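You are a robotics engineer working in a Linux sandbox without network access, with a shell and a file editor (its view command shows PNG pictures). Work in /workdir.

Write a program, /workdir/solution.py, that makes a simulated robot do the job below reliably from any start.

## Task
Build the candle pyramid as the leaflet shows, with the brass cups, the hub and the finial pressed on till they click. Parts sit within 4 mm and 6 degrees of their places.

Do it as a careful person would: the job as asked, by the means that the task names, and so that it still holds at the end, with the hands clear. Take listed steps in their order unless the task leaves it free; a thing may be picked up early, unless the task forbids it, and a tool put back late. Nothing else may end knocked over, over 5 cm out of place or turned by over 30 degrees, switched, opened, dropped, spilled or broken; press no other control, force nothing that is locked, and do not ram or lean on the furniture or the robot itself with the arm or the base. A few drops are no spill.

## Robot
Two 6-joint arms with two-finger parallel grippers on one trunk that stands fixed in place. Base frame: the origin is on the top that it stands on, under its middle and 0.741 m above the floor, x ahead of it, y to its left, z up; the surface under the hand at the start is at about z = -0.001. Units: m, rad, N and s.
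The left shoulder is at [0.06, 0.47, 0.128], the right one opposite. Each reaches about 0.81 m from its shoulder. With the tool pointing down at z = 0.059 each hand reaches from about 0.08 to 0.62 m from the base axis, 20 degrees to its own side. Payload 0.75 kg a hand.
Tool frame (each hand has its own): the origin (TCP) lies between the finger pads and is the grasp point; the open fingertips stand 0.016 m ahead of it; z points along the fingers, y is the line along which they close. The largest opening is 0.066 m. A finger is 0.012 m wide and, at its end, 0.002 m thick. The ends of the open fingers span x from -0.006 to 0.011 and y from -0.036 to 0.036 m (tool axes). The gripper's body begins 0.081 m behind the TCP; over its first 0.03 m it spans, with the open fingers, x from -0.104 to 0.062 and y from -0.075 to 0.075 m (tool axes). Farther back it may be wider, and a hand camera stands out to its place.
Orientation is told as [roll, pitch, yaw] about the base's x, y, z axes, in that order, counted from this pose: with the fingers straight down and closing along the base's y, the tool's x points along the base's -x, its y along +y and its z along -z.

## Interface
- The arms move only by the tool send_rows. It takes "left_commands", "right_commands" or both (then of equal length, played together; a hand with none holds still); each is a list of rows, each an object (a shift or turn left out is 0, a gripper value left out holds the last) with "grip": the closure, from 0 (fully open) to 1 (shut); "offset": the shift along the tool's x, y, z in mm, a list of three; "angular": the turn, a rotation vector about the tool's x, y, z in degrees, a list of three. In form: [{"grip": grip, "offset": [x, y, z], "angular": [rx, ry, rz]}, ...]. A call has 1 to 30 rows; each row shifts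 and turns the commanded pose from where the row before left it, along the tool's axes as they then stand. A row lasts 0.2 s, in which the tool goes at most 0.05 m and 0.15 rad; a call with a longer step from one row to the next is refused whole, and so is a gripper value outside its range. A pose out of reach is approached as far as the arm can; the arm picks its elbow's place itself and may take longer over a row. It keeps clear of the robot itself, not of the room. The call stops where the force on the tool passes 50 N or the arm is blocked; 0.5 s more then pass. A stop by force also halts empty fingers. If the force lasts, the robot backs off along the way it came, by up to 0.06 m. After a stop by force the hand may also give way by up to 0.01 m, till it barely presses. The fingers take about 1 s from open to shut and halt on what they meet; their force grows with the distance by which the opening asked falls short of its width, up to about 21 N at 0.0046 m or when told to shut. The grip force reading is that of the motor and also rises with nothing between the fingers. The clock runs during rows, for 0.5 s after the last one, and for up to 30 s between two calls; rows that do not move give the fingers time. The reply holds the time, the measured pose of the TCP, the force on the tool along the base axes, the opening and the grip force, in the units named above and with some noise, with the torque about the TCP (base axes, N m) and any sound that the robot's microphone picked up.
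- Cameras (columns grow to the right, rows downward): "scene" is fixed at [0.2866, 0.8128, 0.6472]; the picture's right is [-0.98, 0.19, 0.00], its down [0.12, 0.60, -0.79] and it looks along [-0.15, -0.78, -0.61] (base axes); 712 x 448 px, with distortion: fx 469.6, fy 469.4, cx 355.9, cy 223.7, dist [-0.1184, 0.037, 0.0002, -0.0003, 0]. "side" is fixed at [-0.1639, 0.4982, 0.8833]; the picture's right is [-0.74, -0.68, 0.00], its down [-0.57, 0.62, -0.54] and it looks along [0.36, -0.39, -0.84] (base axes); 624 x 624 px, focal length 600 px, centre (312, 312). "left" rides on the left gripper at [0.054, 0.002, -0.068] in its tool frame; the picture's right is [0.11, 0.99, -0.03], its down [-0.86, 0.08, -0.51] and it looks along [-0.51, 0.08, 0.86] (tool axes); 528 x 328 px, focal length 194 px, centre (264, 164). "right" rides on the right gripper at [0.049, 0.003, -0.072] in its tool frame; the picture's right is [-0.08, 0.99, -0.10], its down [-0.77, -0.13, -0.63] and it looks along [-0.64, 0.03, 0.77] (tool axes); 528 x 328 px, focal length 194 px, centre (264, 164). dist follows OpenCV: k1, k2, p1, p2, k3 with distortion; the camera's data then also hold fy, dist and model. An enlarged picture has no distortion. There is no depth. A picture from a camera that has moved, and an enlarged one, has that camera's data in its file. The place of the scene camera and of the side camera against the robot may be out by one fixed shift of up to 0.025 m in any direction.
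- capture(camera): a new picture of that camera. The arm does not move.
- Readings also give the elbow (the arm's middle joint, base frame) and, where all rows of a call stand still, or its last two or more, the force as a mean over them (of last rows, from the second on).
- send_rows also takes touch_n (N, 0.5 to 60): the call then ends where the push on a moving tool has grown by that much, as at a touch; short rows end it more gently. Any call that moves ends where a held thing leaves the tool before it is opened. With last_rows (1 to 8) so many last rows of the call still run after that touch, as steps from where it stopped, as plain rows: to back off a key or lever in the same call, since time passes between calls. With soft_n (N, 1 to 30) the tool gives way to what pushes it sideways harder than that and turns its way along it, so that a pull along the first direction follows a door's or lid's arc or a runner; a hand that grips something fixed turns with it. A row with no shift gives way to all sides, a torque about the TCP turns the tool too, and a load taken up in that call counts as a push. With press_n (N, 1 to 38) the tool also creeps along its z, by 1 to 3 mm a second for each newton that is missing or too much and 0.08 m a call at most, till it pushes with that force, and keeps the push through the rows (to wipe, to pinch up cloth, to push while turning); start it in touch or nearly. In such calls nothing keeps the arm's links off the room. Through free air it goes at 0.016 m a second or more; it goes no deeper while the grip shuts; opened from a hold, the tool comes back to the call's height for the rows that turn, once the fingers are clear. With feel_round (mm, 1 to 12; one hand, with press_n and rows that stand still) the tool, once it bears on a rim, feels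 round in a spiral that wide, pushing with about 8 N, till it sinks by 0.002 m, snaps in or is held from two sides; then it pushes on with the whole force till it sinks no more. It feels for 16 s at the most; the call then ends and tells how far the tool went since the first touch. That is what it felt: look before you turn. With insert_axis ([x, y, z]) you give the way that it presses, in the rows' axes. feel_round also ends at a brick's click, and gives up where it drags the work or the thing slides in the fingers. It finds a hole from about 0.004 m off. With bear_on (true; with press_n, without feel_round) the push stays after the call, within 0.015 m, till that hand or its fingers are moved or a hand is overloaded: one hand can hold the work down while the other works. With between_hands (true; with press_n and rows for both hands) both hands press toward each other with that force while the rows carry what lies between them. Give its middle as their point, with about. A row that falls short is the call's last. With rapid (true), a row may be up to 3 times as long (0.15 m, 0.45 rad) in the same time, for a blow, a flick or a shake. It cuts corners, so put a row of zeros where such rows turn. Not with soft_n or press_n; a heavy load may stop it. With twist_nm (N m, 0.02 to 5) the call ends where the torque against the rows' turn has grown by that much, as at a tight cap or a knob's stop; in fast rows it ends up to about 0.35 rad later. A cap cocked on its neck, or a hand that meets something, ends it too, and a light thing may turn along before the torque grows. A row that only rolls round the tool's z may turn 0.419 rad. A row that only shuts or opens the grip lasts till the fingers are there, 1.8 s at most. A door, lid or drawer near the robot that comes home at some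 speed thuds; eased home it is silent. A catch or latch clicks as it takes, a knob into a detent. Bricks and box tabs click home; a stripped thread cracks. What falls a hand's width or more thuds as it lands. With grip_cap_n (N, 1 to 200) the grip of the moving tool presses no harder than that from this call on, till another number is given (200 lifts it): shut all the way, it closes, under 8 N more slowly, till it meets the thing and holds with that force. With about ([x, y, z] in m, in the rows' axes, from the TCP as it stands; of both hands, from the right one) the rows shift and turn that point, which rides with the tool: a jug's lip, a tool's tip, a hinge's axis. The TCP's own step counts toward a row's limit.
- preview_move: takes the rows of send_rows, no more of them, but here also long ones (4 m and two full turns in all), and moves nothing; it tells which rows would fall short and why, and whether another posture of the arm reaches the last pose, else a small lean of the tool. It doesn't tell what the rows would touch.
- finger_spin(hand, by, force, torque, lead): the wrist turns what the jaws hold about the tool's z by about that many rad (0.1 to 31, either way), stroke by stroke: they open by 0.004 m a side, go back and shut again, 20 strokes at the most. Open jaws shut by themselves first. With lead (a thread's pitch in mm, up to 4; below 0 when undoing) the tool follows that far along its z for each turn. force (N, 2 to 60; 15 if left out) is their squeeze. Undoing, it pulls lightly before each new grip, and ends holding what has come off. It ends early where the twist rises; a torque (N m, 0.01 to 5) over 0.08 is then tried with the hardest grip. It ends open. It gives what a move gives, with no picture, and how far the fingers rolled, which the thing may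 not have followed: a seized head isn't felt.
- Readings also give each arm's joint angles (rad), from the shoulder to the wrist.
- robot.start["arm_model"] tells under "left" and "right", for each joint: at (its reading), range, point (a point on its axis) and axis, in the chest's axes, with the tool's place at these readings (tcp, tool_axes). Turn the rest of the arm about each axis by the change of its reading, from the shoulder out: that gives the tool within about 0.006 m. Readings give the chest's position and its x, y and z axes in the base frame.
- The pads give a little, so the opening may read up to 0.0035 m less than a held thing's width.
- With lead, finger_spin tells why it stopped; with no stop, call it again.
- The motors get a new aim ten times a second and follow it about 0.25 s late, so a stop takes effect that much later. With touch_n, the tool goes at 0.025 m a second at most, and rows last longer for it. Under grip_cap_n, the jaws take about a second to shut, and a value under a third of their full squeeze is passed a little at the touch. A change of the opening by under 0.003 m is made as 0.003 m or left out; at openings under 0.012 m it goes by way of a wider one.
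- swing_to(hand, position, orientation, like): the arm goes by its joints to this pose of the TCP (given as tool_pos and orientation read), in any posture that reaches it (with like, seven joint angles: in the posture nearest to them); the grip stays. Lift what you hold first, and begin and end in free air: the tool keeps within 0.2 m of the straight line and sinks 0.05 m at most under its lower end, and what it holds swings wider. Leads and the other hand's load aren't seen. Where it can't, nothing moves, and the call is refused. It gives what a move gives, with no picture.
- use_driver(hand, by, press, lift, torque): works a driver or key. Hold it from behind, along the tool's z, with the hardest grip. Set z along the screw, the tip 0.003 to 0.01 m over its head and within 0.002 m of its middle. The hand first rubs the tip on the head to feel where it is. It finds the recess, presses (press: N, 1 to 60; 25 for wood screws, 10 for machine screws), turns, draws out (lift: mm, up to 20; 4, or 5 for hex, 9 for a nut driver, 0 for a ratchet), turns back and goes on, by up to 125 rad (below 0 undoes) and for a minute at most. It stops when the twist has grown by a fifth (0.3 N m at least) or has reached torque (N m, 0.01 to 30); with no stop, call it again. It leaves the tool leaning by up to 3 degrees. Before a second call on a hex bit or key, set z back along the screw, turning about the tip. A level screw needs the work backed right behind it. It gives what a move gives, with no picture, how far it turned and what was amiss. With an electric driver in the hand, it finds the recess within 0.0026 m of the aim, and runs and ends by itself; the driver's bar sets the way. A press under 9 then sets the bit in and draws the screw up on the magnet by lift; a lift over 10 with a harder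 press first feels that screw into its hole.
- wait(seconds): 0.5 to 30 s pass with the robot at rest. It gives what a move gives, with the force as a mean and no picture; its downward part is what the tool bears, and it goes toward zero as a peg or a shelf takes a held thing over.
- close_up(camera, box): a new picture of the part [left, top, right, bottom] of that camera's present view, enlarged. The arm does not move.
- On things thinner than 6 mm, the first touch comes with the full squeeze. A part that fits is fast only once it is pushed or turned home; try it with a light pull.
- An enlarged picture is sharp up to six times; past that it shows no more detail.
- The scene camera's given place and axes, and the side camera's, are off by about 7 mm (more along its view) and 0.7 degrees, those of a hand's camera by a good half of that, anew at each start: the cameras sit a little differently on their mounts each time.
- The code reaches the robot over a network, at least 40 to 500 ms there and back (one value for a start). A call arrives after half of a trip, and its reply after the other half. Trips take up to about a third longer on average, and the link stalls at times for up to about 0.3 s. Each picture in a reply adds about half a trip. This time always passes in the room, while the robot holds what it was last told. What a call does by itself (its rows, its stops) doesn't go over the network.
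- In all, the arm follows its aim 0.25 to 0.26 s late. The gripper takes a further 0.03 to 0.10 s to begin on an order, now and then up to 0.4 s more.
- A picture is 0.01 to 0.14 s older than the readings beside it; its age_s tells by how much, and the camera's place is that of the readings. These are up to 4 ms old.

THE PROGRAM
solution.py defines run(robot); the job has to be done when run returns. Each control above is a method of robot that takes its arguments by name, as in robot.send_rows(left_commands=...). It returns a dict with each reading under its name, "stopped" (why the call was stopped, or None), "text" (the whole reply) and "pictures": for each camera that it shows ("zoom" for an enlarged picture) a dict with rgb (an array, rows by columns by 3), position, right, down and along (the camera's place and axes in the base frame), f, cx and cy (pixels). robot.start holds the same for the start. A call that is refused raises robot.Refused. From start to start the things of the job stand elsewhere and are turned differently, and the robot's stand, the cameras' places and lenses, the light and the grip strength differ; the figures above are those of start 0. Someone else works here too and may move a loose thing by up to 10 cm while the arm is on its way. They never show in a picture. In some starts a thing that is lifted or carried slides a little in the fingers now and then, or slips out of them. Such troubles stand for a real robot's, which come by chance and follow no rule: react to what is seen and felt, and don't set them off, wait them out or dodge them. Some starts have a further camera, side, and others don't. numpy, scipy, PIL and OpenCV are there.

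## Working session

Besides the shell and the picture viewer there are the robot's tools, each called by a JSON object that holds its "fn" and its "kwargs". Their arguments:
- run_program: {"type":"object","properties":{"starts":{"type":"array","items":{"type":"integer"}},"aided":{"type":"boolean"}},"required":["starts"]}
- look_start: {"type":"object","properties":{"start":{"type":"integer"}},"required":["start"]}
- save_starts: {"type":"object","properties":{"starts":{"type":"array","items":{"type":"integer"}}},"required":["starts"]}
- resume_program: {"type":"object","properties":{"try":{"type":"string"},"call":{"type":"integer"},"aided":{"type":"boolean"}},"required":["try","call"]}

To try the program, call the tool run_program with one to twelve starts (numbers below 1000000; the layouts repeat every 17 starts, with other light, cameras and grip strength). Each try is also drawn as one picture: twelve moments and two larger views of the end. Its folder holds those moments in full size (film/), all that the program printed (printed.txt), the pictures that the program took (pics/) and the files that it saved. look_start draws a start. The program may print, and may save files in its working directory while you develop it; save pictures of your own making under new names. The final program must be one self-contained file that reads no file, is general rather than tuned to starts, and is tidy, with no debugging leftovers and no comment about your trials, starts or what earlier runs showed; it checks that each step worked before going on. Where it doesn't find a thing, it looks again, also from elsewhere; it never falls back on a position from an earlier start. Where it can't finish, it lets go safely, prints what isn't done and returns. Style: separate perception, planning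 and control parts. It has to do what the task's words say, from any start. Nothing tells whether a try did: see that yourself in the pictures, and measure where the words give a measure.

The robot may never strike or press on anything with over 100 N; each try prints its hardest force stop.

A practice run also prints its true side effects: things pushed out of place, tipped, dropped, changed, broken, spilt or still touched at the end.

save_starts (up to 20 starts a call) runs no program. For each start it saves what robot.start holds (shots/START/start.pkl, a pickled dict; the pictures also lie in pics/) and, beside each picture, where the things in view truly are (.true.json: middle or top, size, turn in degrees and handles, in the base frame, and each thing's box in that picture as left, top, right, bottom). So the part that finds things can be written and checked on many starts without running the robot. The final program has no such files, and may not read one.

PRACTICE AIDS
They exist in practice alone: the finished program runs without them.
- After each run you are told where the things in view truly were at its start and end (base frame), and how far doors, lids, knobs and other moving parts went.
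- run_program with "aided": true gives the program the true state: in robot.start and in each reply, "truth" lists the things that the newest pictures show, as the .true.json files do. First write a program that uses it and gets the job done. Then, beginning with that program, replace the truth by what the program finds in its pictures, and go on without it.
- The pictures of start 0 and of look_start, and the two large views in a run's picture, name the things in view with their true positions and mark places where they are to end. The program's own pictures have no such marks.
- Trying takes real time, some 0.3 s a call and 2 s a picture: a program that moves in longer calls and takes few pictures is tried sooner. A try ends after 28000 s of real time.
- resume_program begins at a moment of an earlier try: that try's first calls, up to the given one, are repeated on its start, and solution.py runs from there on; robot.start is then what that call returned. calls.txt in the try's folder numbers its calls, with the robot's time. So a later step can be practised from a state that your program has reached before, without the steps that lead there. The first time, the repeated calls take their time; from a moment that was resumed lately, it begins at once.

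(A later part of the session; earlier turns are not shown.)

```bash
cd /workdir/dev; (timeout 560 python mock.py 74 5 6 > /tmp/mock1.txt 2>&1 &) ; cd ..; cat src/a_geometry.py src/b_solids.py src/c_kit.py
```

```text
"""Builds the candle pyramid.

The hand cameras match models of the parts to their pictures. From these sightings the
program calibrates both arms and keeps a map of all things. One arm carries a part while
the other looks on from the side.

Lengths are millimetres of the kit at its nominal size, with the table top at z = 0; the
size of the robot in these units is one of the calibrated values. Poses are 4 x 4 matrices.
"""
import itertools
import math
from collections import namedtuple
from contextlib import suppress
from dataclasses import dataclass
from functools import cached_property, partial

import cv2
import numpy as np
from scipy.spatial import ConvexHull
from scipy.spatial.transform import Rotation

DEG = math.pi / 180
UP = np.array([0.0, 0.0, 1.0])
norm = np.linalg.norm
dice = np.random.default_rng(0)


# ======================================================================================
# Geometry. A twist is a small motion: three shifts, then a rotation vector.
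# ======================================================================================

def skew(v):
    return np.array([[0, -v[2], v[1]], [v[2], 0, -v[0]], [-v[1], v[0], 0]], float)


def turn(vector):
    result, angle = np.eye(4), norm(vector)
    if angle > 1e-12:
        k = skew(vector) / angle
        result[:3, :3] += math.sin(angle) * k + (1 - math.cos(angle)) * k @ k
    return result


def turn_about(axis, angle):
    """The turn, or stack of turns, about the axis with this index."""
    result = np.zeros(np.shape(angle) + (4, 4))
    i, j = (axis + 1) % 3, (axis + 2) % 3
    result[..., axis, axis] = result[..., 3, 3] = 1
    result[..., i, i] = result[..., j, j] = np.cos(angle)
    result[..., j, i] = np.sin(angle)
    result[..., i, j] = -result[..., j, i]
    return result


turn_x, turn_y, turn_z = (partial(turn_about, axis) for axis in range(3))


def spins(count):
    return turn_z(np.arange(count) * 2 * math.pi / count)


def shift(x, y, z):
    return np.array([[1, 0, 0, x], [0, 1, 0, y], [0, 0, 1, z], [0, 0, 0, 1.0]])


def rise(z):
    return shift(0, 0, z)


def nudge(twist):
    result = turn(twist[3:])
    result[:3, 3] = twist[:3]
    return result


def twist_of(pose):
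    r = pose[:3, :3]
    axis = np.array([r[2, 1] - r[1, 2], r[0, 2] - r[2, 0], r[1, 0] - r[0, 1]]) / 2
    sine, cosine = norm(axis), (r[0, 0] + r[1, 1] + r[2, 2] - 1) / 2
    if cosine < -0.99:
        axis = Rotation.from_matrix(r).as_rotvec()
    elif sine > 1e-12:
        axis *= math.atan2(sine, cosine) / sine
    return np.concatenate([pose[:3, 3], axis])


def inverse(pose):
    return np.linalg.inv(pose)


def apply(pose, points):
    """Moves points by a pose; a stack of poses gives a stack of point sets."""
    if pose.ndim == 2:
        return points @ pose[:3, :3].T + pose[:3, 3]
    return points @ pose[..., :3, :3].swapaxes(-1, -2) + pose[..., None, :3, 3]


def adjoint(pose):
    """Carries a twist from the pose's own frame into the outer frame."""
    result = np.zeros((6, 6))
    result[:3, :3] = result[3:, 3:] = pose[:3, :3]
    result[:3, 3:] = skew(pose[:3, 3]) @ pose[:3, :3]
    return result


def doubt(mm, degrees, frame=np.eye(4)):
    """The covariance of a twist with these deviations along and about the frame's axes."""
    root = adjoint(frame) * np.r_[np.ones(3) * mm, np.full(3, DEG) * degrees]
    return root @ root.T


def unit(v):
    return v / (norm(v, axis=-1, keepdims=True) + 1e-12)


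def angle_between(a, b):
    return math.acos(min(1.0, max(-1.0, float(unit(a) @ unit(b)))))


def turn_onto(a, b):
    """The shortest turn that brings direction a onto direction b."""
    return turn(unit(skew(a) @ b + [1e-9, 0, 0]) * angle_between(a, b))


def spread(a, b, step):
    """Evenly spaced points between a and b, without the ends."""
    count = max(1, int(round(norm(np.subtract(b, a)) / step)))
    return np.asarray(a) + np.outer((np.arange(count) + 0.5) / count, np.subtract(b, a))


def lattice(*axes):
    return np.stack(np.meshgrid(*axes, indexing="ij"), -1).reshape(-1, len(axes)).astype(float)


def first_in_cells(points, size):
    cells = np.floor(points / size).astype(np.int64) @ np.array([1, 1 << 16, 1 << 32])
    return np.sort(np.unique(cells, return_index=True)[1])


def thinned(points, size):
    return points[first_in_cells(points, size)]


def scattered(points, count):
    """A few of the points, far apart from each other."""
    chosen, gaps = [], norm(points - points.mean(0), axis=1) + 1e6
    for _ in range(count):
        chosen.append(points[gaps.argmax()])
        gaps = np.minimum(gaps, norm(points - chosen[-1], axis=1))
    return np.array(chosen)


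# ======================================================================================
# Solids. An edge sample is a row of point, tangent and the normals of the two faces that
# meet there.
# ======================================================================================

def ring_samples(centre, radius, first, second, step):
    count = max(12, int(2 * math.pi * radius / step))
    angles = np.arange(count) * 2 * math.pi / count
    out = np.stack([np.cos(angles), np.sin(angles), np.zeros(count)], 1)
    return np.hstack([centre + radius * out, np.cross(UP, out),
                      first[0] * out + first[1] * UP, second[0] * out + second[1] * UP])


def line_samples(a, b, first, second, step):
    points = spread(a, b, step)
    return np.hstack([points, np.tile(np.r_[unit(b - a), first, second], (len(points), 1))])


class Turned:
    """A round solid, given by its (radius, height) profile from the bottom up."""

    def __init__(self, profile, step=1.0):
        self.profile = np.array([(0, profile[0][1]), *profile, (0, profile[-1][1])], float)
        self.run = np.diff(self.profile, axis=0)
        normals = unit(self.run[:, ::-1] * [1, -1])
        self.edges = np.vstack([np.zeros((0, 12))] + [
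            ring_samples(z * UP, r, below, above, step)
            for (r, z), below, above in zip(self.profile[1:], normals, normals[1:])
            if r > 1 and below @ above < 0.999])
        self.flank = np.array([(*point, *n) for a, b, n in zip(self.profile, self.profile[1:], normals)
                               if n[0] > 0.2 for point in spread(a, b, step)])

    def outline(self, eye):
        x, y, height = eye
        r, z, out, climb = self.flank.T
        cosine = (r - climb / out * (height - z)) / (math.hypot(x, y) + 1e-9)
        r, z, out, climb, cosine = (np.tile(v[abs(cosine) < 1], 2) for v in (r, z, out, climb, cosine))
        angles = math.atan2(y, x) + np.arccos(cosine) * np.repeat([1, -1], len(r) // 2)
        c, s = np.cos(angles), np.sin(angles)
        sides = np.stack([r * c, r * s, z, -climb * c, -climb * s, out,
                          out * c, out * s, climb, out * c, out * s, climb], 1)
        return np.vstack([self.edges, sides])

    def hides(self, points, eye, margin):
        tall = self.run[:, 1] > 1e-6
        (r0, z0), (dr, dz) = self.profile[:-1][tall].T, self.run[tall].T
        ray = eye - points
        climb = np.where(abs(ray[:, 2:]) < 1e-6, 1e-6, ray[:, 2:])
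        enter, leave = (z0 - margin - points[:, 2:]) / climb, (z0 + dz + margin - points[:, 2:]) / climb
        low, high = np.maximum(np.minimum(enter, leave), 0), np.minimum(np.maximum(enter, leave), 1)
        radius, growth = r0 + margin + dr / dz * (points[:, 2:] - z0), dr / dz * climb
        a = (ray[:, :2] ** 2).sum(1)[:, None] - growth ** 2
        b = (ray[:, :2] * points[:, :2]).sum(1)[:, None] - radius * growth
        c = (points[:, :2] ** 2).sum(1)[:, None] - radius ** 2
        nearest = np.clip(-b / np.maximum(a, 1e-9), low, high)
        inside = np.minimum.reduce([(a * t + 2 * b) * t + c for t in (low, high, nearest)]) < 0
        return (inside & (low < high)).any(1)

    def distance(self, points):
        r, z = np.hypot(points[:, 0], points[:, 1]), points[:, 2]
        dr, dz = r[:, None] - self.profile[:-1, 0], z[:, None] - self.profile[:-1, 1]
        t = np.clip((dr * self.run[:, 0] + dz * self.run[:, 1]) / ((self.run ** 2).sum(1) + 1e-9), 0, 1)
        gap = np.sqrt(((dr - t * self.run[:, 0]) ** 2 + (dz - t * self.run[:, 1]) ** 2).min(1))
        inside = r < np.interp(z, self.profile[1:-1, 1], self.profile[1:-1, 0], -1, -1)
        return np.where(inside, -gap, gap)

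    def skin(self, step):
        levels = [self.profile[1:-1]] + [spread(a, a + run, step) for a, run in zip(self.profile, self.run)
                                         if norm(run) > step]
        return np.vstack([ring_samples(z * UP, r, (0, 0), (0, 0), step)[:, :3]
                          for r, z in np.vstack(levels)])


class Block:
    """A convex solid, given by its corners."""

    def __init__(self, corners, step=1.0):
        self.corners = np.array(corners, float)
        hull = ConvexHull(self.corners)
        self.triangles = self.corners[hull.simplices]
        self.faces = np.unique(hull.equations.round(5), axis=0)
        normals = hull.equations[:, :3]
        self.lines = [(*self.corners[np.delete(hull.simplices[i], k)], normals[i], normals[j])
                      for i, others in enumerate(hull.neighbors) for k, j in enumerate(others)
                      if j > i and normals[i] @ normals[j] < 0.9999]
        self.edges = np.vstack([line_samples(*line, step) for line in self.lines])

    def outline(self, eye):
        return self.edges

    def hides(self, points, eye, margin):
        height = points @ self.faces[:, :3].T + self.faces[:, 3] - margin
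        slope = (eye - points) @ self.faces[:, :3].T
        slope[abs(slope) < 1e-9] = 1e-9
        crossing = -height / slope
        return np.where(slope < 0, crossing, 0).max(1, initial=0) < np.where(slope > 0, crossing, 1).min(1, initial=1)

    def distance(self, points):
        return (points @ self.faces[:, :3].T + self.faces[:, 3]).max(1)

    def skin(self, step):
        rims = [spread(a, b, step) for a, b, _, _ in self.lines]
        faces = [spread(a, end, step) for a, b, c in self.triangles for end in spread(b, c, step)]
        return np.vstack([self.corners, thinned(np.vstack(rims + faces), step)])


def box(xs, ys, zs, step=1.0):
    return Block(lattice(xs, ys, zs), step)


def round_hole(x, y, z, radius, facing=1):
    return ring_samples(np.array([x, y, z], float), radius, (0, facing), (-1, 0), 0.8)


def square_hole(pose, half):
    corners = apply(pose, np.array([(1, 1, 0), (-1, 1, 0), (-1, -1, 0), (1, -1, 0)]) * float(half))
    return np.vstack([line_samples(a, b, UP, unit(pose[:3, 3] - (a + b) / 2), 0.8)[1:-1]
                      for a, b in zip(corners, np.roll(corners, -1, 0))])


RIM, CREASE, HOLE = range(3)


class Shape:
    """Solids and hole mouths that move as one. `bulk` takes up room but is not looked for."""

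    def __init__(self, solids, holes=(), bulk=(), grain=5.0):
        self.solids, self.volumes, self.grain = solids, [*solids, *bulk], grain
        self.holes = np.vstack([np.zeros((0, 12)), *holes])
        self.skin = np.vstack([solid.skin(grain) for solid in self.volumes])
        self.centre = (self.skin.min(0) + self.skin.max(0)) / 2
        self.extent = self.skin.max(0) - self.centre
        self.radius = norm(self.skin - self.centre, axis=1).max()

    def distance(self, points):
        return np.minimum.reduce([solid.distance(points) for solid in self.volumes])

    def hides(self, points, eye, margin):
        """Which of the points the shape hides from the eye."""
        hidden = np.zeros(len(points), bool)
        ray, offset = eye - points, self.centre - points
        t = np.clip((ray * offset).sum(1) / (ray ** 2).sum(1), 0, 1)
        near = np.flatnonzero(norm(offset - t[:, None] * ray, axis=1) < self.radius + margin + 1)
        if len(near):
            for solid in self.solids:
                hidden[near] |= solid.hides(points[near], eye, margin)
        return hidden

    def edges(self, eye, spacing):
        """The edges seen from the eye, no denser than the angle `spacing`.

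        Gives their points, the normals of their planes of sight and their sorts.
        """
        rows = np.vstack([solid.outline(eye) for solid in self.solids] + [self.holes])
        sight = unit(eye - rows[:, :3])
        first, second = (sight * rows[:, 6:9]).sum(1), (sight * rows[:, 9:]).sum(1)
        sharp = (rows[:, 6:9] * rows[:, 9:]).sum(1) < 0.85
        sorts = np.where(np.minimum(first, second) > 1e-4, CREASE, RIM)
        sorts[len(rows) - len(self.holes):] = HOLE
        normals = np.cross(sight, rows[:, 3:6])
        seen = np.where(sorts == HOLE, first > 0.15, np.maximum(first, second) > -1e-4)
        seen &= (sorts != CREASE) | (sharp & (np.minimum(first, second) > 0.12))
        keep = np.flatnonzero(seen & (norm(normals, axis=1) > 0.1))
        keep = keep[first_in_cells(rows[keep, :3], spacing * norm(eye - self.centre) / 2)]
        keep = keep[~self.hides(rows[keep, :3] + 0.3 * sight[keep], eye, -0.04)]
        keep = keep[np.argsort(sorts[keep] == CREASE, kind="stable")]
        keep = keep[first_in_cells(sight[keep], spacing)]
        return rows[keep, :3], unit(normals[keep]), sorts[keep]


Body = namedtuple("Body", "owner shape pose")


# ======================================================================================
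# The kit. A part's frame lies at the end that goes into its seat, with z up as built.
# ======================================================================================

WARM, RED, GREY, WHITE = range(4)
ROUND = 24
TRAY_HEIGHT = 17.5
BASE_HEIGHT, PIN_TOP, SHAFT_TOP, PILLAR_TOP, PEG = 16, 64, 145, 139, 12
HUB_HEIGHT, HUB_TOP, CUP_DISH, CUP_TOP = 18, 36, 13, 27
PILLAR_HOLES = [(-60, 0), (60, 0)]
CUP_HOLES = list(itertools.product((-56.2, 56.2), repeat=2))
VANE_HOLES = spins(6) @ shift(18, 0, HUB_HEIGHT)
VANE_DROOP = rise(PEG / 2) @ turn_y(3.4 * DEG) @ rise(-PEG / 2)

# Where the fingers take a part, and along which of its axes. A tight pinch needs less room but a surer aim.
Pinch = namedtuple("Pinch", "x z width cost tight along", defaults=[0.0, False, "y"])
PINCH_TURNS = {"x": turn_z(90 * DEG), "y": np.eye(4), "z": turn_x(90 * DEG)}
# Where the fingertips, this far apart, press a part home; when they lean, they touch so far along their edges.
# A part that would cock under the load is clasped as well.
Crown = namedtuple("Crown", "z gap edge clasp", defaults=[6, False])


@dataclass(eq=False)
class Kind:
    """One sort of thing.

    `push` is how hard it may be pushed home while pinched, `lean` by how many degrees it may lean in its seat.
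    """
    name: str
    colour: int
    shape: Shape
    count: int = 1
    symmetry: int = ROUND
    pinches: tuple = ()
    stowed: tuple = ()
    reversible: bool = False
    crown: Crown = None
    clicks: bool = False
    push: float = 9
    lean: float = 3

    @cached_property
    def filling(self):
        """Points all through the solids."""
        points = self.shape.centre + self.shape.extent * np.random.default_rng(0).uniform(-1, 1, (100000, 3))
        return points[np.any([solid.distance(points) < 0 for solid in self.shape.solids], 0)][:8000]

    @cached_property
    def rests(self):
        """The poses in which it stays put on level ground, even if tipped a little."""
        skin = self.shape.skin - self.filling.mean(0)
        faces, wobbles = ConvexHull(skin).equations, (spins(12) @ turn_y(12 * DEG))[:, :3, 2]
        found = []
        for down, height in zip(faces[:, :3], -faces[:, 3]):
            stands = (faces @ np.r_[height * down, 1]).max() < 1e-6
            if stands and (skin @ apply(turn_onto(UP, down), wobbles).T).max(0).min() > height:
                if self.symmetry > 2:
                    down = np.array([math.hypot(*down[:2]), 0, down[2]])
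                if all(angle_between(down, other) > 12 * DEG for other in found):
                    found.append(down)
        return [self.grounded(turn_onto(down, -UP)) for down in found]

    def grounded(self, pose):
        return rise(-apply(pose, self.shape.skin)[:, 2].min()) @ pose

    @cached_property
    def poses(self):
        """The ways it may be met with, short of a shift and turn on the table."""
        loose = [rise(ground) @ rest for rest in self.rests for ground in (0, TRAY_HEIGHT)] if self.pinches else []
        return [*self.stowed, *loose]


def vane_shape():
    peg = Block([(x * half, y * half, z) for half, z in ((2, 0), (3, 1.5), (3, PEG)) for x in (-1, 1) for y in (-1, 1)])
    blade = np.array([(x, y * half, z) for x, half in ((30, 8), (80, 21), (92.2, 16))
                      for y in (-1, 1) for z in (-1, 1)])
    return Shape([peg, box((-4.7, 34), (-4.9, 4.9), (PEG, 24)), Block(apply(rise(18.5) @ turn_x(28 * DEG), blade))])


def pillar_shape():
    half = [(3.7, 0), (5, 2), (5, PEG), (8, PEG), (8, 24), (6.2, 28.5), (8, 33), (8, 51), (7, 59)]
    return Shape([Turned([*half, (8, PILLAR_TOP / 2), *[(r, PILLAR_TOP - z) for r, z in half[::-1]]])])


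def base_shape():
    corners = apply(spins(8) @ turn_z(22.5 * DEG), np.array([(113.65, 0, 0), (113.65, 0, BASE_HEIGHT)]))
    holes = [round_hole(*at, BASE_HEIGHT, 5.3) for at in PILLAR_HOLES]
    holes += [round_hole(*at, BASE_HEIGHT, 4.3) for at in CUP_HOLES]
    pin = Turned([(2.5, BASE_HEIGHT), (2.5, PIN_TOP - 1), (1.5, PIN_TOP)])
    return Shape([Block(corners.reshape(-1, 3), 1.5), pin], holes, grain=12)


BASE = Kind("base", WARM, base_shape(), symmetry=2, stowed=(rise(0),))
TURNTABLE = Kind(
    "turntable", WARM,
    Shape([Turned([(42, 0), (42, 7), (41, 8), (8, 8), (8, 60), (6, 64), (3, 64), (3, 144), (2, SHAFT_TOP)])],
          bulk=[Turned([(39, 8), (39, 20), (31, 44)])], grain=8),
    pinches=(Pinch(0, 100, 6), Pinch(0, 122, 6, 0.3), Pinch(0, 78, 6, 0.3)))
PILLAR = Kind(
    "pillar", WARM, pillar_shape(), count=2, reversible=True, stowed=(rise(5.5), rise(0), rise(TRAY_HEIGHT)),
    pinches=(Pinch(0, 122, 16), Pinch(0, 98, 16, 0.3), Pinch(0, 70, 16, 1.0)))
BEAM = Kind(
    "beam", WARM,
    Shape([box((-73, 73), (-11, 11), (0, PEG))],
          [round_hole(x, 0, z, radius + wider, facing) for x, radius in ((-60, 5.25), (0, 4), (60, 5.25))
           for z, wider, facing in ((PEG, 0, 1), (0, 1.5, -1))]),
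    symmetry=2, stowed=(rise(9) @ turn_y(7 * DEG), rise(16) @ turn_y(13 * DEG)),
    pinches=(Pinch(0, 8.5, 22), Pinch(22, 8.5, 22, 0.6), Pinch(-22, 8.5, 22, 0.6)))
CUP = Kind(
    "cup", WARM,
    Shape([Turned([(2.9, 0), (4, 1.5), (4, 9), (11, 9), (15, 12), (15, CUP_DISH), (9.85, CUP_DISH), (9.85, CUP_TOP)], 0.7)],
          [round_hole(0, 0, CUP_TOP, 8.5)]),
    count=4, stowed=(rise(9.4),), crown=Crown(CUP_DISH, 27, clasp=True), clicks=True, push=24,
    pinches=(Pinch(0, 23, 19.7), Pinch(0, 23.5, 19.7, 0.6, tight=True), Pinch(0, 12.5, 30, 1.2, tight=True)))
CANDLE = Kind(
    "candle", RED, Shape([Turned([(5.8, 0), (7, 2), (7, 58), (2, 68.5)])], bulk=[Turned([(1, 68.5), (1, 75.5)])]),
    count=4, stowed=(rise(4.9),), pinches=(Pinch(0, 52, 14), Pinch(0, 38, 14, 0.4)))
HUB = Kind(
    "hub", WARM,
    Shape([Turned([(27, 0), (27, HUB_HEIGHT), (3, HUB_HEIGHT), (3, HUB_TOP - 1), (2.3, HUB_TOP)])],
          [square_hole(pose, 3.2) for pose in VANE_HOLES] + [round_hole(0, 0, 0, 3.3, -1)]),
    symmetry=6, crown=Crown(HUB_HEIGHT, 16), clicks=True, push=24, pinches=(Pinch(0, 11, 54), Pinch(0, 13, 54, 0.3)))
VANE = Kind(
    "vane", WARM, vane_shape(), count=6, symmetry=1, stowed=(rise(23.3) @ VANE_DROOP,), crown=Crown(24, 0), lean=5,
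    pinches=(Pinch(14, 20, 10), Pinch(21, 20, 10, 0.2), Pinch(7, 20, 10, 0.5, tight=True),
             Pinch(21, 18, 12, 1.5, tight=True, along="z"), Pinch(0, 0.5, 6, 3), Pinch(0, 0.5, 6, 3, along="x")))
FINIAL = Kind(
    "finial", RED,
    Shape([Turned([(8.5, 0), (8.5, 16), (6.5, 20), (9, 27), (7.5, 34), (0.1, 47)], 0.7)], [round_hole(0, 0, 0, 4.5, -1)]),
    crown=Crown(40, 8, 0), clicks=True, push=11,
    pinches=(Pinch(0, 27.5, 18), Pinch(0, 27.5, 18, 1, tight=True), Pinch(0, 23.5, 47, 2, tight=True, along="z")))
TRAY = Kind(
    "tray", GREY, Shape([box((-144.5, 144.5), (-114.6, 114.6), (0, TRAY_HEIGHT), 3)], grain=25),
    count=2, symmetry=2, stowed=(rise(0),))
RACK = Kind("vane rack", None, Shape([box((3, 133), (-27, 27), (TRAY_HEIGHT, 34), 3)], grain=25))
ROTOR_SWEEP = Shape([Turned([(111, 8), (111, 34)], 20)], grain=35)

# The steps of the leaflet: which parts go where on which host, and how deep they slide in.
Step = namedtuple("Step", "kind host places depth")
STEPS = (
    Step(TURNTABLE, BASE, [rise(21.6)], PIN_TOP - 21.6),
    Step(PILLAR, BASE, [shift(*at, BASE_HEIGHT - PEG) for at in PILLAR_HOLES], PEG),
    Step(BEAM, BASE, [rise(BASE_HEIGHT + PILLAR_TOP - 2 * PEG)], 35.6),
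    Step(CUP, BASE, [shift(*at, BASE_HEIGHT - 9) for at in CUP_HOLES], 9),
    Step(CANDLE, CUP, [rise(CUP_DISH)], CUP_TOP - CUP_DISH),
    Step(HUB, TURNTABLE, [rise(SHAFT_TOP - 14)], 14),
    Step(VANE, HUB, VANE_HOLES @ rise(-PEG), PEG),
    Step(FINIAL, HUB, [rise(HUB_HEIGHT)], HUB_TOP - HUB_HEIGHT))


def leaflet_kind(size):
    """The leaflet is an A3 sheet whatever the size of the kit."""
    sheet = box((0, 3), (-210 * size, 210 * size), (0, 297 * size), 4)
    return Kind("leaflet", WHITE, Shape([sheet], grain=25), symmetry=1, stowed=(rise(3) @ turn_y(30 * DEG),))
```

```bash
cd /workdir; cat src/d_body.py src/e_belief.py src/f_pictures.py
```

```text
# ======================================================================================
# The robot's body, in its own millimetres.
# ======================================================================================

SIDES = {"left": 1, "right": -1}
JOINT_AXES = (2, 1, 1, 2, 1, 2)
JOINT_PLACES = np.array([(0, 0, 0), (0, 0, 0), (59.6, 0, 300), (0, 0, 200), (0, 0, 100), (0, 0, 199.7)])
JOINT_RANGE = np.array([(-2.4, -1.5, 0.5, -2.2, 0.3, -2.9), (2.4, 1.15, 2.95, 2.2, 2.15, 2.9)])
JOINT_RESERVE = np.array([(-0.3, -0.2, -0.2, -0.3, -0.15, -0.14), (0.3, 0.07, 0.15, 0.3, 0.05, 0.14)])
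FINGERS_DOWN = turn_y(math.pi)
PINCH_POINT = np.array([2.5, 0, 11])
FINGERTIP = np.array([2.5, 0, 16])
FULL_GAP = 66


def finger_shape(sign):
    sections = ((16.5, (-6, 11), (0, 2.5)), (-35, (-24, 24), (4.5, 26)), (-50, (-27, 27), (5.5, 27)),
                (-72, (-19, 19), (5.5, 28)))
    return Shape([Block([(x, sign * y, z) for z, xs, ys in sections for x in xs for y in ys], 20)], grain=7)


FINGERS = {sign: finger_shape(sign) for sign in (1, -1)}
PALM = Shape([box((-18, 26), (-75, 75), (-96, -72), 20), box((-40, 15), (-20, 20), (-135, -96), 20),
              box((18, 64), (-14, 14), (-92, -64), 20), box((-112, -40), (-23, 23), (-134, -92), 20),
              Turned([(45, -215), (45, -135)], 20)], grain=18)
FOREARM = Shape([Turned([(42, -30), (42, 300)], 20)], grain=35)
UPPER_ARM = Shape([box((-35, 35), (-45, 45), (0, 325), 20)], grain=35)
FOOT = Shape([Turned([(75, -140), (75, -45), (62, -45), (62, 45)], 20)], grain=35)
PLATE = Shape([box((-105, 105), (-105, 215), (-140, -121), 20), Turned([(100, -140), (100, -112)], 20)], grain=35)
MAST = Shape([Turned([(55, 0), (55, 55), (48, 80), (35, 95), (35, 145), (20, 400)], 20),
              box((-400, 0), (-55, 55), (0, 900), 200)], grain=200)
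GUARD_RADIUS, GUARD_TOP = 114, -37


def shoulder_of(side):
    return np.array([60, 470 * SIDES[side], 128.0])


def link_poses(joints, size=1.0):
    """The pose of each link against the shoulder; the last one is the tool's."""
    poses = []
    for i, (axis, place) in enumerate(zip(JOINT_AXES, JOINT_PLACES)):
        step = turn_about(axis, joints[..., i])
        step[..., :3, 3] = place * size
        poses.append(poses[-1] @ step if poses else step)
    return poses


def joints_for(tool, size=1.0):
    """The joint angles that give these tool poses against the shoulder; beyond reach, those of the stretched arm."""
    wrist = tool[..., :3, 3] / size - JOINT_PLACES[5, 2] * tool[..., :3, 2]
    upper, lower, span = norm(JOINT_PLACES[2]), JOINT_PLACES[3:5, 2].sum(), norm(wrist, axis=-1)
    crook = math.atan2(JOINT_PLACES[2, 0], JOINT_PLACES[2, 2])
    span = np.clip(span, 10, upper + lower - 1e-3)
    waist = np.arctan2(wrist[..., 1], wrist[..., 0])
    shoulder = (np.arctan2(norm(wrist[..., :2], axis=-1), wrist[..., 2]) - crook
                - np.arccos((upper ** 2 + span ** 2 - lower ** 2) / (2 * upper * span)))
    elbow = crook + np.arccos((span ** 2 - upper ** 2 - lower ** 2) / (2 * upper * lower))
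    rest = (turn_z(waist) @ turn_y(shoulder + elbow)).swapaxes(-1, -2) @ tool
    return np.stack([waist, shoulder, elbow, np.arctan2(rest[..., 1, 2], rest[..., 0, 2]),
                     np.arccos(np.clip(rest[..., 2, 2], -1, 1)), np.arctan2(rest[..., 2, 1], -rest[..., 2, 0])], -1)


def in_range(joints, reserve=0.0):
    low, high = JOINT_RANGE + reserve * JOINT_RESERVE
    wrist_reach = 59.6 * np.cos(joints[..., 1]) + 300 * (np.sin(joints[..., 1]) + np.sin(joints[..., 1] + joints[..., 2]))
    return ((joints > low) & (joints < high)).all(-1) & (wrist_reach > 115 - 25 * reserve)


def guard_room(joints, gap):
    """How far the hand is from the drum round the arm's foot that the robot keeps it out of."""
    skin = np.vstack([PALM.skin] + [finger.skin + (0, sign * gap / 2, 0) for sign, finger in FINGERS.items()])
    x, y, z = np.moveaxis(apply(link_poses(joints)[-1], skin), -1, 0)
    return np.maximum(np.hypot(x, y) - GUARD_RADIUS, z - GUARD_TOP).min(-1)


def read_tool(reply, side):
    """The tool's pose against its shoulder, as the motors tell it."""
    roll, pitch, yaw = reply[f"{side}_orientation"]
    place = 1000 * np.array(reply[f"{side}_tool_pos"]) - shoulder_of(side)
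    return shift(*place) @ turn_z(yaw) @ turn_y(pitch) @ turn_x(roll) @ FINGERS_DOWN


def read_camera(data, side):
    """A hand camera's pose against its shoulder, as the motors tell it."""
    left, _, right = np.linalg.svd(np.array([data["right"], data["down"], data["along"]]).T)
    pose = shift(*(1000 * np.array(data["position"]) - shoulder_of(side)))
    pose[:3, :3] = left @ right
    return pose


# ======================================================================================
# Perception: one joint estimate of the arms' calibration and of where everything is.
# ======================================================================================

PICTURE_JITTER = np.repeat([0.2, 0.06 * DEG], 3)

Sighting = namedtuple("Sighting", "thing picture seen rows offset")


class Belief:
    """A Gaussian prior over all unknowns, and the sightings that are not yet folded into it."""

    def __init__(self):
        self.unknowns, self.sightings = [], []
        self.drift, self.prior = np.zeros(0), np.zeros((0, 0))
        self.covariance = self.prior

    def commit(self):
        for unknown in self.unknowns:
            unknown.anchor = unknown.value
        self.sightings, self.drift, self.prior = [], 0 * self.drift, self.covariance

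    def enrol(self, unknown, covariance):
        self.commit()
        slot = slice(len(self.drift), len(self.drift) + len(covariance))
        self.unknowns.append(unknown)
        self.drift = np.zeros(slot.stop)
        self.prior = self.covariance = np.pad(self.prior, (0, len(covariance)))
        self.prior[slot, slot] = covariance
        return slot

    def learn(self, sightings):
        """Solves for all unknowns, and for a small error in the pose of each picture."""
        self.sightings += sightings
        pictures = list(dict.fromkeys(sighting.picture for sighting in self.sightings))
        count = len(self.drift)
        state = np.r_[self.drift, np.zeros(6 * len(pictures))]
        stiffness = np.eye(len(state))
        stiffness[:count, :count] = inverse(self.prior)
        for step in range(4):
            normal, pull = stiffness.copy(), -stiffness @ state
            for thing, picture, seen, rows, offset in self.sightings:
                expected = inverse(picture.pose()) @ thing.pose(picture.posture)
                jitter = count + 6 * pictures.index(picture) + np.arange(6)
                slope = np.zeros((6, len(state)))
                slope[:, :count] = rows @ thing.jacobian_in(picture)
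                slope[:, jitter] = rows @ adjoint(inverse(expected)) * PICTURE_JITTER
                misfit = offset - rows @ twist_of(inverse(seen) @ expected) - slope[:, jitter] @ state[jitter]
                weight = 1 / (1 + misfit @ misfit / 12) if step > 1 else 1
                normal += weight * slope.T @ slope
                pull += weight * slope.T @ misfit
            state += np.linalg.solve(normal, pull)
            self.drift = state[:count]
            for unknown in self.unknowns:
                unknown.update()
        covariance = inverse(normal)[:count, :count]
        self.covariance = (covariance + covariance.T) / 2


class Unknown:
    def __init__(self, belief, value, covariance):
        self.belief, self.anchor, self.value = belief, value, value
        self.slot = belief.enrol(self, covariance)

    def update(self):
        self.value = self.anchor + self.belief.drift[self.slot]

    def loosen(self, covariance):
        """Allows that it has changed by about this much."""
        self.belief.commit()
        self.belief.prior[self.slot, self.slot] += covariance


class Frame(Unknown):
    """A pose against a parent: another frame, an arm's tool or, with None, the table."""

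    def __init__(self, belief, parent, value, covariance):
        super().__init__(belief, value, covariance)
        self.parent = parent

    def update(self):
        self.value = self.anchor @ nudge(self.belief.drift[self.slot])

    def pose(self, posture=None):
        return self.parent.pose(posture) @ self.value if self.parent else self.value

    def jacobian(self, posture):
        result = self.parent.jacobian(posture) if self.parent else np.zeros((6, len(self.belief.drift)))
        result[:, self.slot] = adjoint(self.pose(posture))
        return result

    def jacobian_in(self, picture):
        """How the unknowns move this frame against the picture's camera, in its own axes."""
        change = self.jacobian(picture.posture) - picture.chain.camera.jacobian(picture.posture)
        return adjoint(inverse(self.pose(picture.posture))) @ change

    def put(self, parent, pose, covariance):
        """Forgets what was known and starts anew from this pose, riding on this parent."""
        self.belief.commit()
        self.parent = parent
        self.anchor = self.value = inverse(parent.pose()) @ pose if parent else pose
        self.belief.prior[self.slot, :] = self.belief.prior[:, self.slot] = 0
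        self.loosen(covariance)


class Thing(Frame):
    seat, pinch, lost, setbacks, hemmed_in = None, None, False, 0, 0

    def __init__(self, belief, kind):
        super().__init__(belief, None, np.eye(4), doubt(1, 1))
        self.kind, self.lost = kind, True

    def put(self, parent, pose, covariance):
        super().put(parent, pose, covariance)
        self.lost = False

    def centre(self):
        return apply(self.pose(), self.kind.shape.centre)

    def skin(self):
        return apply(self.pose(), self.kind.shape.skin)

    def stir(self, mm, degrees):
        """Allows that it has moved by about this much along and about the table's axes."""
        self.loosen(level_doubt(self.kind, self.pose(), mm, degrees))

    def slip_doubt(self, share):
        """How it may sit differently in the fingers that hold it: it slides along the pads and pivots between them."""
        return share ** 2 * doubt((2, 0.5, 3), (2, 5, 2), inverse(self.value) @ shift(*PINCH_POINT))

    def body(self):
        return Body(self, self.kind.shape, self.pose())


def level_doubt(kind, pose, mm, degrees):
    """Deviations along and about the table's axes at the thing's centre."""
    return doubt(mm, degrees, inverse(pose) @ shift(*apply(pose, kind.shape.centre)))


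class Chain:
    """An arm as it truly stands. A posture gives the joint readings and finger gap of each chain."""

    def __init__(self, belief, side, size, start):
        self.belief, self.side, self.scale = belief, side, size
        self.read(start)
        self.lens, self.gain = start["pictures"][side], np.ones(3, np.float32)
        self.bracket = inverse(read_tool(start, side)) @ read_camera(self.lens, side)
        self.mount = Frame(belief, None, np.eye(4), doubt((7, 7, 9), 0.6))
        self.offsets = Unknown(belief, np.zeros(6), np.diag(np.square([0.025, 0.025, 0.025, 0.06, 0.05, 0.06])))
        self.camera = Frame(belief, self, self.bracket, doubt(5, 0.5))

    def read(self, reply):
        self.joints = joints_for(read_tool(reply, self.side))
        self.gap = 1000 * reply[f"{self.side}_finger_gap"]

    @property
    def size(self):
        return self.scale.value[0]

    def shoulder(self):
        return shift(*self.size * shoulder_of(self.side)) @ self.mount.value

    def links(self, joints):
        shoulder = self.shoulder()
        return [shoulder @ pose for pose in link_poses(joints + self.offsets.value, self.size)]

    def tool(self, joints):
        return self.links(joints)[-1]

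    def pose(self, posture=None):
        return self.tool(posture[self][0] if posture else self.joints)

    def solve(self, tool):
        return joints_for(inverse(self.shoulder()) @ tool, self.size) - self.offsets.value

    def screws(self, joints, point):
        """How each joint shifts this point of the hand and turns the hand."""
        links = np.array(self.links(joints))
        axes = links[range(6), :3, JOINT_AXES]
        return np.hstack([np.cross(axes, point - links[:, :3, 3]), axes]).T

    def jacobian(self, posture):
        result = np.zeros((6, len(self.belief.drift)))
        result[:, self.mount.slot] = adjoint(self.shoulder())
        result[:, self.offsets.slot] = self.screws(posture[self][0], np.zeros(3))
        result[:3, self.scale.slot] = self.pose(posture)[:3, 3:] / self.size
        return result

    def bodies(self, joints, gap):
        """Fingers, palm, forearm and upper arm; their poses include the robot's size."""
        links, grow = self.links(joints), np.diag([self.size] * 3 + [1])
        fingers = [Body(self, shape, links[5] @ grow @ shift(0, sign * gap / 2, 0)) for sign, shape in FINGERS.items()]
        return fingers + [Body(self, shape, links[i] @ grow) for shape, i in ((PALM, 5), (FOREARM, 2), (UPPER_ARM, 1))]

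    def stand(self):
        pose = self.shoulder() @ turn_z(math.pi * (SIDES[self.side] < 0)) @ np.diag([self.size] * 3 + [1])
        return [Body(None, FOOT, pose), Body(None, PLATE, pose)]


# ======================================================================================
# Perception: matching a shape's edges to pictures.
# ======================================================================================

DIRECTIONS = 12
DARK_LEVEL = 20


def contrast(change):
    """A change of colour, with hue counting for more than brightness."""
    mean = change.mean(-1, keepdims=True)
    return mean + 2.5 * (change - mean)


def ramp(values, low, high):
    return np.clip((values - low) / (high - low), 0, 1)


def balance(images):
    """Gains that undo a camera's tint and exposure. The bluest things in this room are the grey ones."""
    tones = np.log(np.vstack([cv2.resize(np.float32(image), (132, 82), interpolation=cv2.INTER_AREA).reshape(-1, 3)
                              for image in images]) + 1)
    brightness, yellow = tones.mean(1, keepdims=True), tones[:, 1] - tones[:, 2]
    tint = np.median((tones - brightness)[yellow <= np.percentile(yellow, 30)], 0)
    return np.float32(130 * np.exp(-tint - np.percentile(brightness, 80)))


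class View:
    """What a hand camera takes in, with the arms in a given posture."""

    def __init__(self, chain, posture, lens):
        self.chain, self.posture = chain, posture
        self.focal, self.centre = lens["f"], np.array([lens["cx"], lens["cy"]]) - 0.5
        self.size = np.array(np.shape(lens["rgb"])[1::-1])

    def pose(self):
        return self.chain.camera.pose(self.posture)

    def project(self, points):
        local = apply(inverse(self.pose()), points)
        return local[..., :2] / np.maximum(local[..., 2:], 1) * self.focal + self.centre

    def robot_screens(self):
        return [body for chain, stance in self.posture.items()
                for body in chain.bodies(*stance)[:2 if chain is self.chain else None]]

    def shows(self, points, screens):
        """Which of the points are in the picture and not hidden by the robot or these bodies."""
        pixels, eye = self.project(points), self.pose()[:3, 3]
        shown = ((pixels > 3) & (pixels < self.size - 4)).all(1)
        for _, shape, pose in screens + self.robot_screens():
            into = inverse(pose)
            shown[shown] = ~shape.hides(apply(into, points[shown]), apply(into, eye), 0.3)
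        return shown

    def covered_by(self, body):
        """The pixels within the body's convex outline."""
        points, mask = apply(body.pose, body.shape.skin), np.zeros(self.size[::-1], np.uint8)
        points = points[apply(inverse(self.pose()), points)[:, 2] > 3]
        if len(points):
            rim = cv2.convexHull(np.int32(self.project(points)))
            cv2.fillConvexPoly(mask, rim, 1)
            cv2.polylines(mask, [rim], True, 1, 3)
        return mask > 0


class Picture(View):
    def __init__(self, chain, posture, data):
        super().__init__(chain, posture, data)
        self.raw = cv2.GaussianBlur(np.float32(data["rgb"]), (0, 0), 0.7)
        self.ridge_maps = {}

    @cached_property
    def image(self):
        return self.raw * self.chain.gain

    @cached_property
    def edge_maps(self):
        """How strong an edge each pixel shows, for each direction."""
        tone = np.log(self.image + DARK_LEVEL)
        gx, gy = contrast(cv2.Sobel(tone, -1, 1, 0) / 8), contrast(cv2.Sobel(tone, -1, 0, 1) / 8)
        xx, xy, yy = (gx * gx).mean(2), (gx * gy).mean(2), (gy * gy).mean(2)
        maps = []
        for i in range(DIRECTIONS):
            c, s = math.cos(i * math.pi / DIRECTIONS), math.sin(i * math.pi / DIRECTIONS)
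            across = c * c * xx + 2 * c * s * xy + s * s * yy
            energy = np.maximum(across - 5 * (xx + yy - across), 0)
            maps.append(np.uint8(255 * energy / (energy + 0.045 ** 2)))
        return maps

    def ridges(self, tolerance):
        """The edge maps, widened by this many pixels."""
        if tolerance not in self.ridge_maps:
            width = 2 * tolerance + 1
            self.ridge_maps[tolerance] = np.array([
                cv2.blur(cv2.dilate(layer, np.ones((width, width))), (width, width)) for layer in self.edge_maps])
        return self.ridge_maps[tolerance]

    def crossings(self, pixels, normals, reach):
        """The edges met along each normal: their offsets, and their strengths from 0 to 1."""
        steps = np.arange(-reach - 1.5, reach + 1.6, 0.5)
        line = pixels[:, None] + steps[:, None] * normals[:, None]
        aside = 1.5 * normals[:, None, ::-1] * [1, -1]
        lines = [cv2.remap(self.image, np.float32(line + side * aside), None, cv2.INTER_CUBIC,
                           borderMode=cv2.BORDER_REPLICATE) for side in (-1, 0, 1)]
        profile = sum(lines) / 3
        level = cv2.blur(profile, (13, 1))[:, 1:-1] + DARK_LEVEL
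        change = profile[:, 2:] - profile[:, :-2]
        across = (contrast(change / level) ** 2).mean(2)
        along = (contrast((lines[2] - lines[0])[:, 1:-1] / (3 * level)) ** 2).mean(2)
        steepness = norm(contrast(change), axis=2)
        before, here, after = steepness[:, :-2], steepness[:, 1:-1], steepness[:, 2:]
        energy = np.maximum(across - 3 * along, 0)[:, 1:-1] * ((here >= before) & (here > after))
        offsets = steps[2:-2] + np.clip(0.25 * (before - after) / np.minimum(before - 2 * here + after, -1e-6), -1, 1)
        return offsets, energy / (energy + 0.03 ** 2)

    def colour_map(self, colour):
        """How much each pixel has this colour, and how much it tells about it."""
        red, green, blue = np.moveaxis(np.log(self.image + 5), 2, 0)
        warm, reddish = ramp(red - green, 0.05, 0.12), ramp(red - 2 * green + blue, 0.3, 0.5)
        glare = ramp(self.raw[..., 0], 225, 245)
        if colour == WARM:
            return warm * (1 - reddish), np.maximum(warm, 1 - 0.9 * glare)
        if colour == RED:
            return reddish, np.maximum(reddish, 1 - 0.9 * glare)
        pale = ramp(red - green, -0.12, -0.06)
        return pale * ramp(blue, math.log(160), math.log(200)) if colour == WHITE else pale, 1 - warm


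class Outline:
    """The edges that a shape should show in a picture, and how a twist of the shape moves them."""

    def __init__(self, picture, shape, pose, screens, spacing):
        self.picture, self.seen = picture, inverse(picture.pose()) @ pose
        points, planes, sorts = shape.edges(inverse(self.seen)[:3, 3], spacing / picture.focal)
        shown = picture.shows(apply(pose, points), screens)
        points, self.sorts, axes = points[shown], sorts[shown], self.seen[:3, :3]
        local = apply(self.seen, points)
        rays, self.scales = local[:, :2] / local[:, 2:], picture.focal / local[:, 2]
        self.pixels = rays * picture.focal + picture.centre
        self.normals = unit(planes[shown] @ axes[:2].T)
        slope = (axes[:2] - rays[:, :, None] * axes[2]) * self.scales[:, None, None]
        self.motion = np.concatenate([slope, np.cross(points[:, None], slope)], 2)
        self.across = (self.motion * self.normals[:, :, None]).sum(1)
        self.weights = np.where(self.sorts == CREASE, 0.3, 1.0)

    def scores(self, twists, tolerance):
        some = slice(None, None, len(self.pixels) // 150 + 1)
        moved = self.pixels[some, :, None] + self.motion[some] @ twists.T + 0.5
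        column, row = (np.clip(moved[:, i], 0, self.picture.size[i] - 1).astype(int) for i in range(2))
        heading = np.arctan2(self.normals[some, 1], self.normals[some, 0])
        layer = np.round(heading * DIRECTIONS / math.pi).astype(int) % DIRECTIONS
        return some.step * self.weights[some] @ self.picture.ridges(tolerance)[layer[:, None], row, column] / 255


def search(outlines, covariance):
    """The twist, drawn from this covariance, that lays the outlines best on the pictures' edges."""
    root = np.linalg.cholesky(covariance + doubt(0.01, 0.01))
    across = np.vstack([outline.across for outline in outlines]) @ root
    grip, total = across.T @ across / len(across), sum(outline.weights.sum() for outline in outlines)
    draws = np.vstack([np.zeros(6), dice.normal(size=(1500, 6))])
    for tolerance in [t for t in (16, 8, 4) if t < math.sqrt(np.trace(grip)) / 2] + [2, 2, 1]:
        scores = sum(outline.scores(draws @ root.T, tolerance) for outline in outlines) / total
        best = draws[np.argsort(0.004 * (draws ** 2).sum(1) - scores)[:20]]
        scatter = np.linalg.cholesky(inverse(3 * np.eye(6) + 3 * grip / tolerance ** 2))
        draws = np.vstack([best, np.repeat(best, 30, 0) + dice.normal(size=(600, 6)) @ scatter.T])
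    return root @ draws[0]


Match = namedtuple("Match", "outline information pull found count")


def snap(outlines, covariance, origin, reach):
    """Draws the outlines onto the nearest edges. Gives the twist and each picture's match."""
    crossings = [outline.picture.crossings(outline.pixels, outline.normals, reach) for outline in outlines]
    stiffness, twist = inverse(covariance + doubt(0.01, 0.01)), np.zeros(6)
    for slack in np.geomspace(reach, max(1.0, reach / 3), 5):
        matches = []
        for outline, (offsets, strengths) in zip(outlines, crossings):
            misses = (offsets - (outline.across @ twist)[:, None]) / np.hypot(slack, 0.2 * outline.scales)[:, None]
            support = strengths / (1 + misses ** 2) ** 2
            chosen = np.arange(len(support)), support.argmax(1)
            weights = support[chosen] * min(0.5, 15 / len(support)) / (0.4 ** 2 + (0.2 * outline.scales) ** 2)
            found = outline.weights @ (strengths / (1 + misses ** 4)).max(1)
            matches.append(Match(outline, (outline.across.T * weights) @ outline.across,
                                 (outline.across.T * weights) @ offsets[chosen], found, outline.weights.sum()))
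        twist = np.linalg.solve(stiffness + sum(match.information for match in matches),
                                stiffness @ origin + sum(match.pull for match in matches))
    return twist, matches


def outlines_of(shape, pose, pictures, screens, spacing=2.0):
    outlines = [Outline(picture, shape, pose, screens, spacing) for picture in pictures]
    return [outline for outline in outlines if outline.weights.sum() >= 10]


def fit(shape, guess, covariance, pictures, screens):
    """The pose near the guess at which the shape matches the pictures, and the matches."""
    pose, matches = guess, []
    for share in (1.0, 0.15):
        outlines = outlines_of(shape, pose, pictures, screens, 3.0)
        if outlines:
            pose = pose @ nudge(search(outlines, share * covariance))
    for reach in (4, 2.5):
        outlines = outlines_of(shape, pose, pictures, screens)
        twist, matches = snap(outlines, covariance, twist_of(inverse(pose) @ guess), reach)
        pose = pose @ nudge(twist)
    return pose, matches


def quality(matches):
    """The share of the expected edges that the pictures show."""
    return sum(match.found for match in matches) / (sum(match.count for match in matches) + 3)


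def sighting_of(thing, match, slack=0):
    covariance = inverse(match.information + inverse(doubt(300, 300)))
    rows = np.linalg.cholesky(inverse(covariance + slack)).T
    return Sighting(thing, match.outline.picture, match.outline.seen, rows, rows @ covariance @ match.pull)
```

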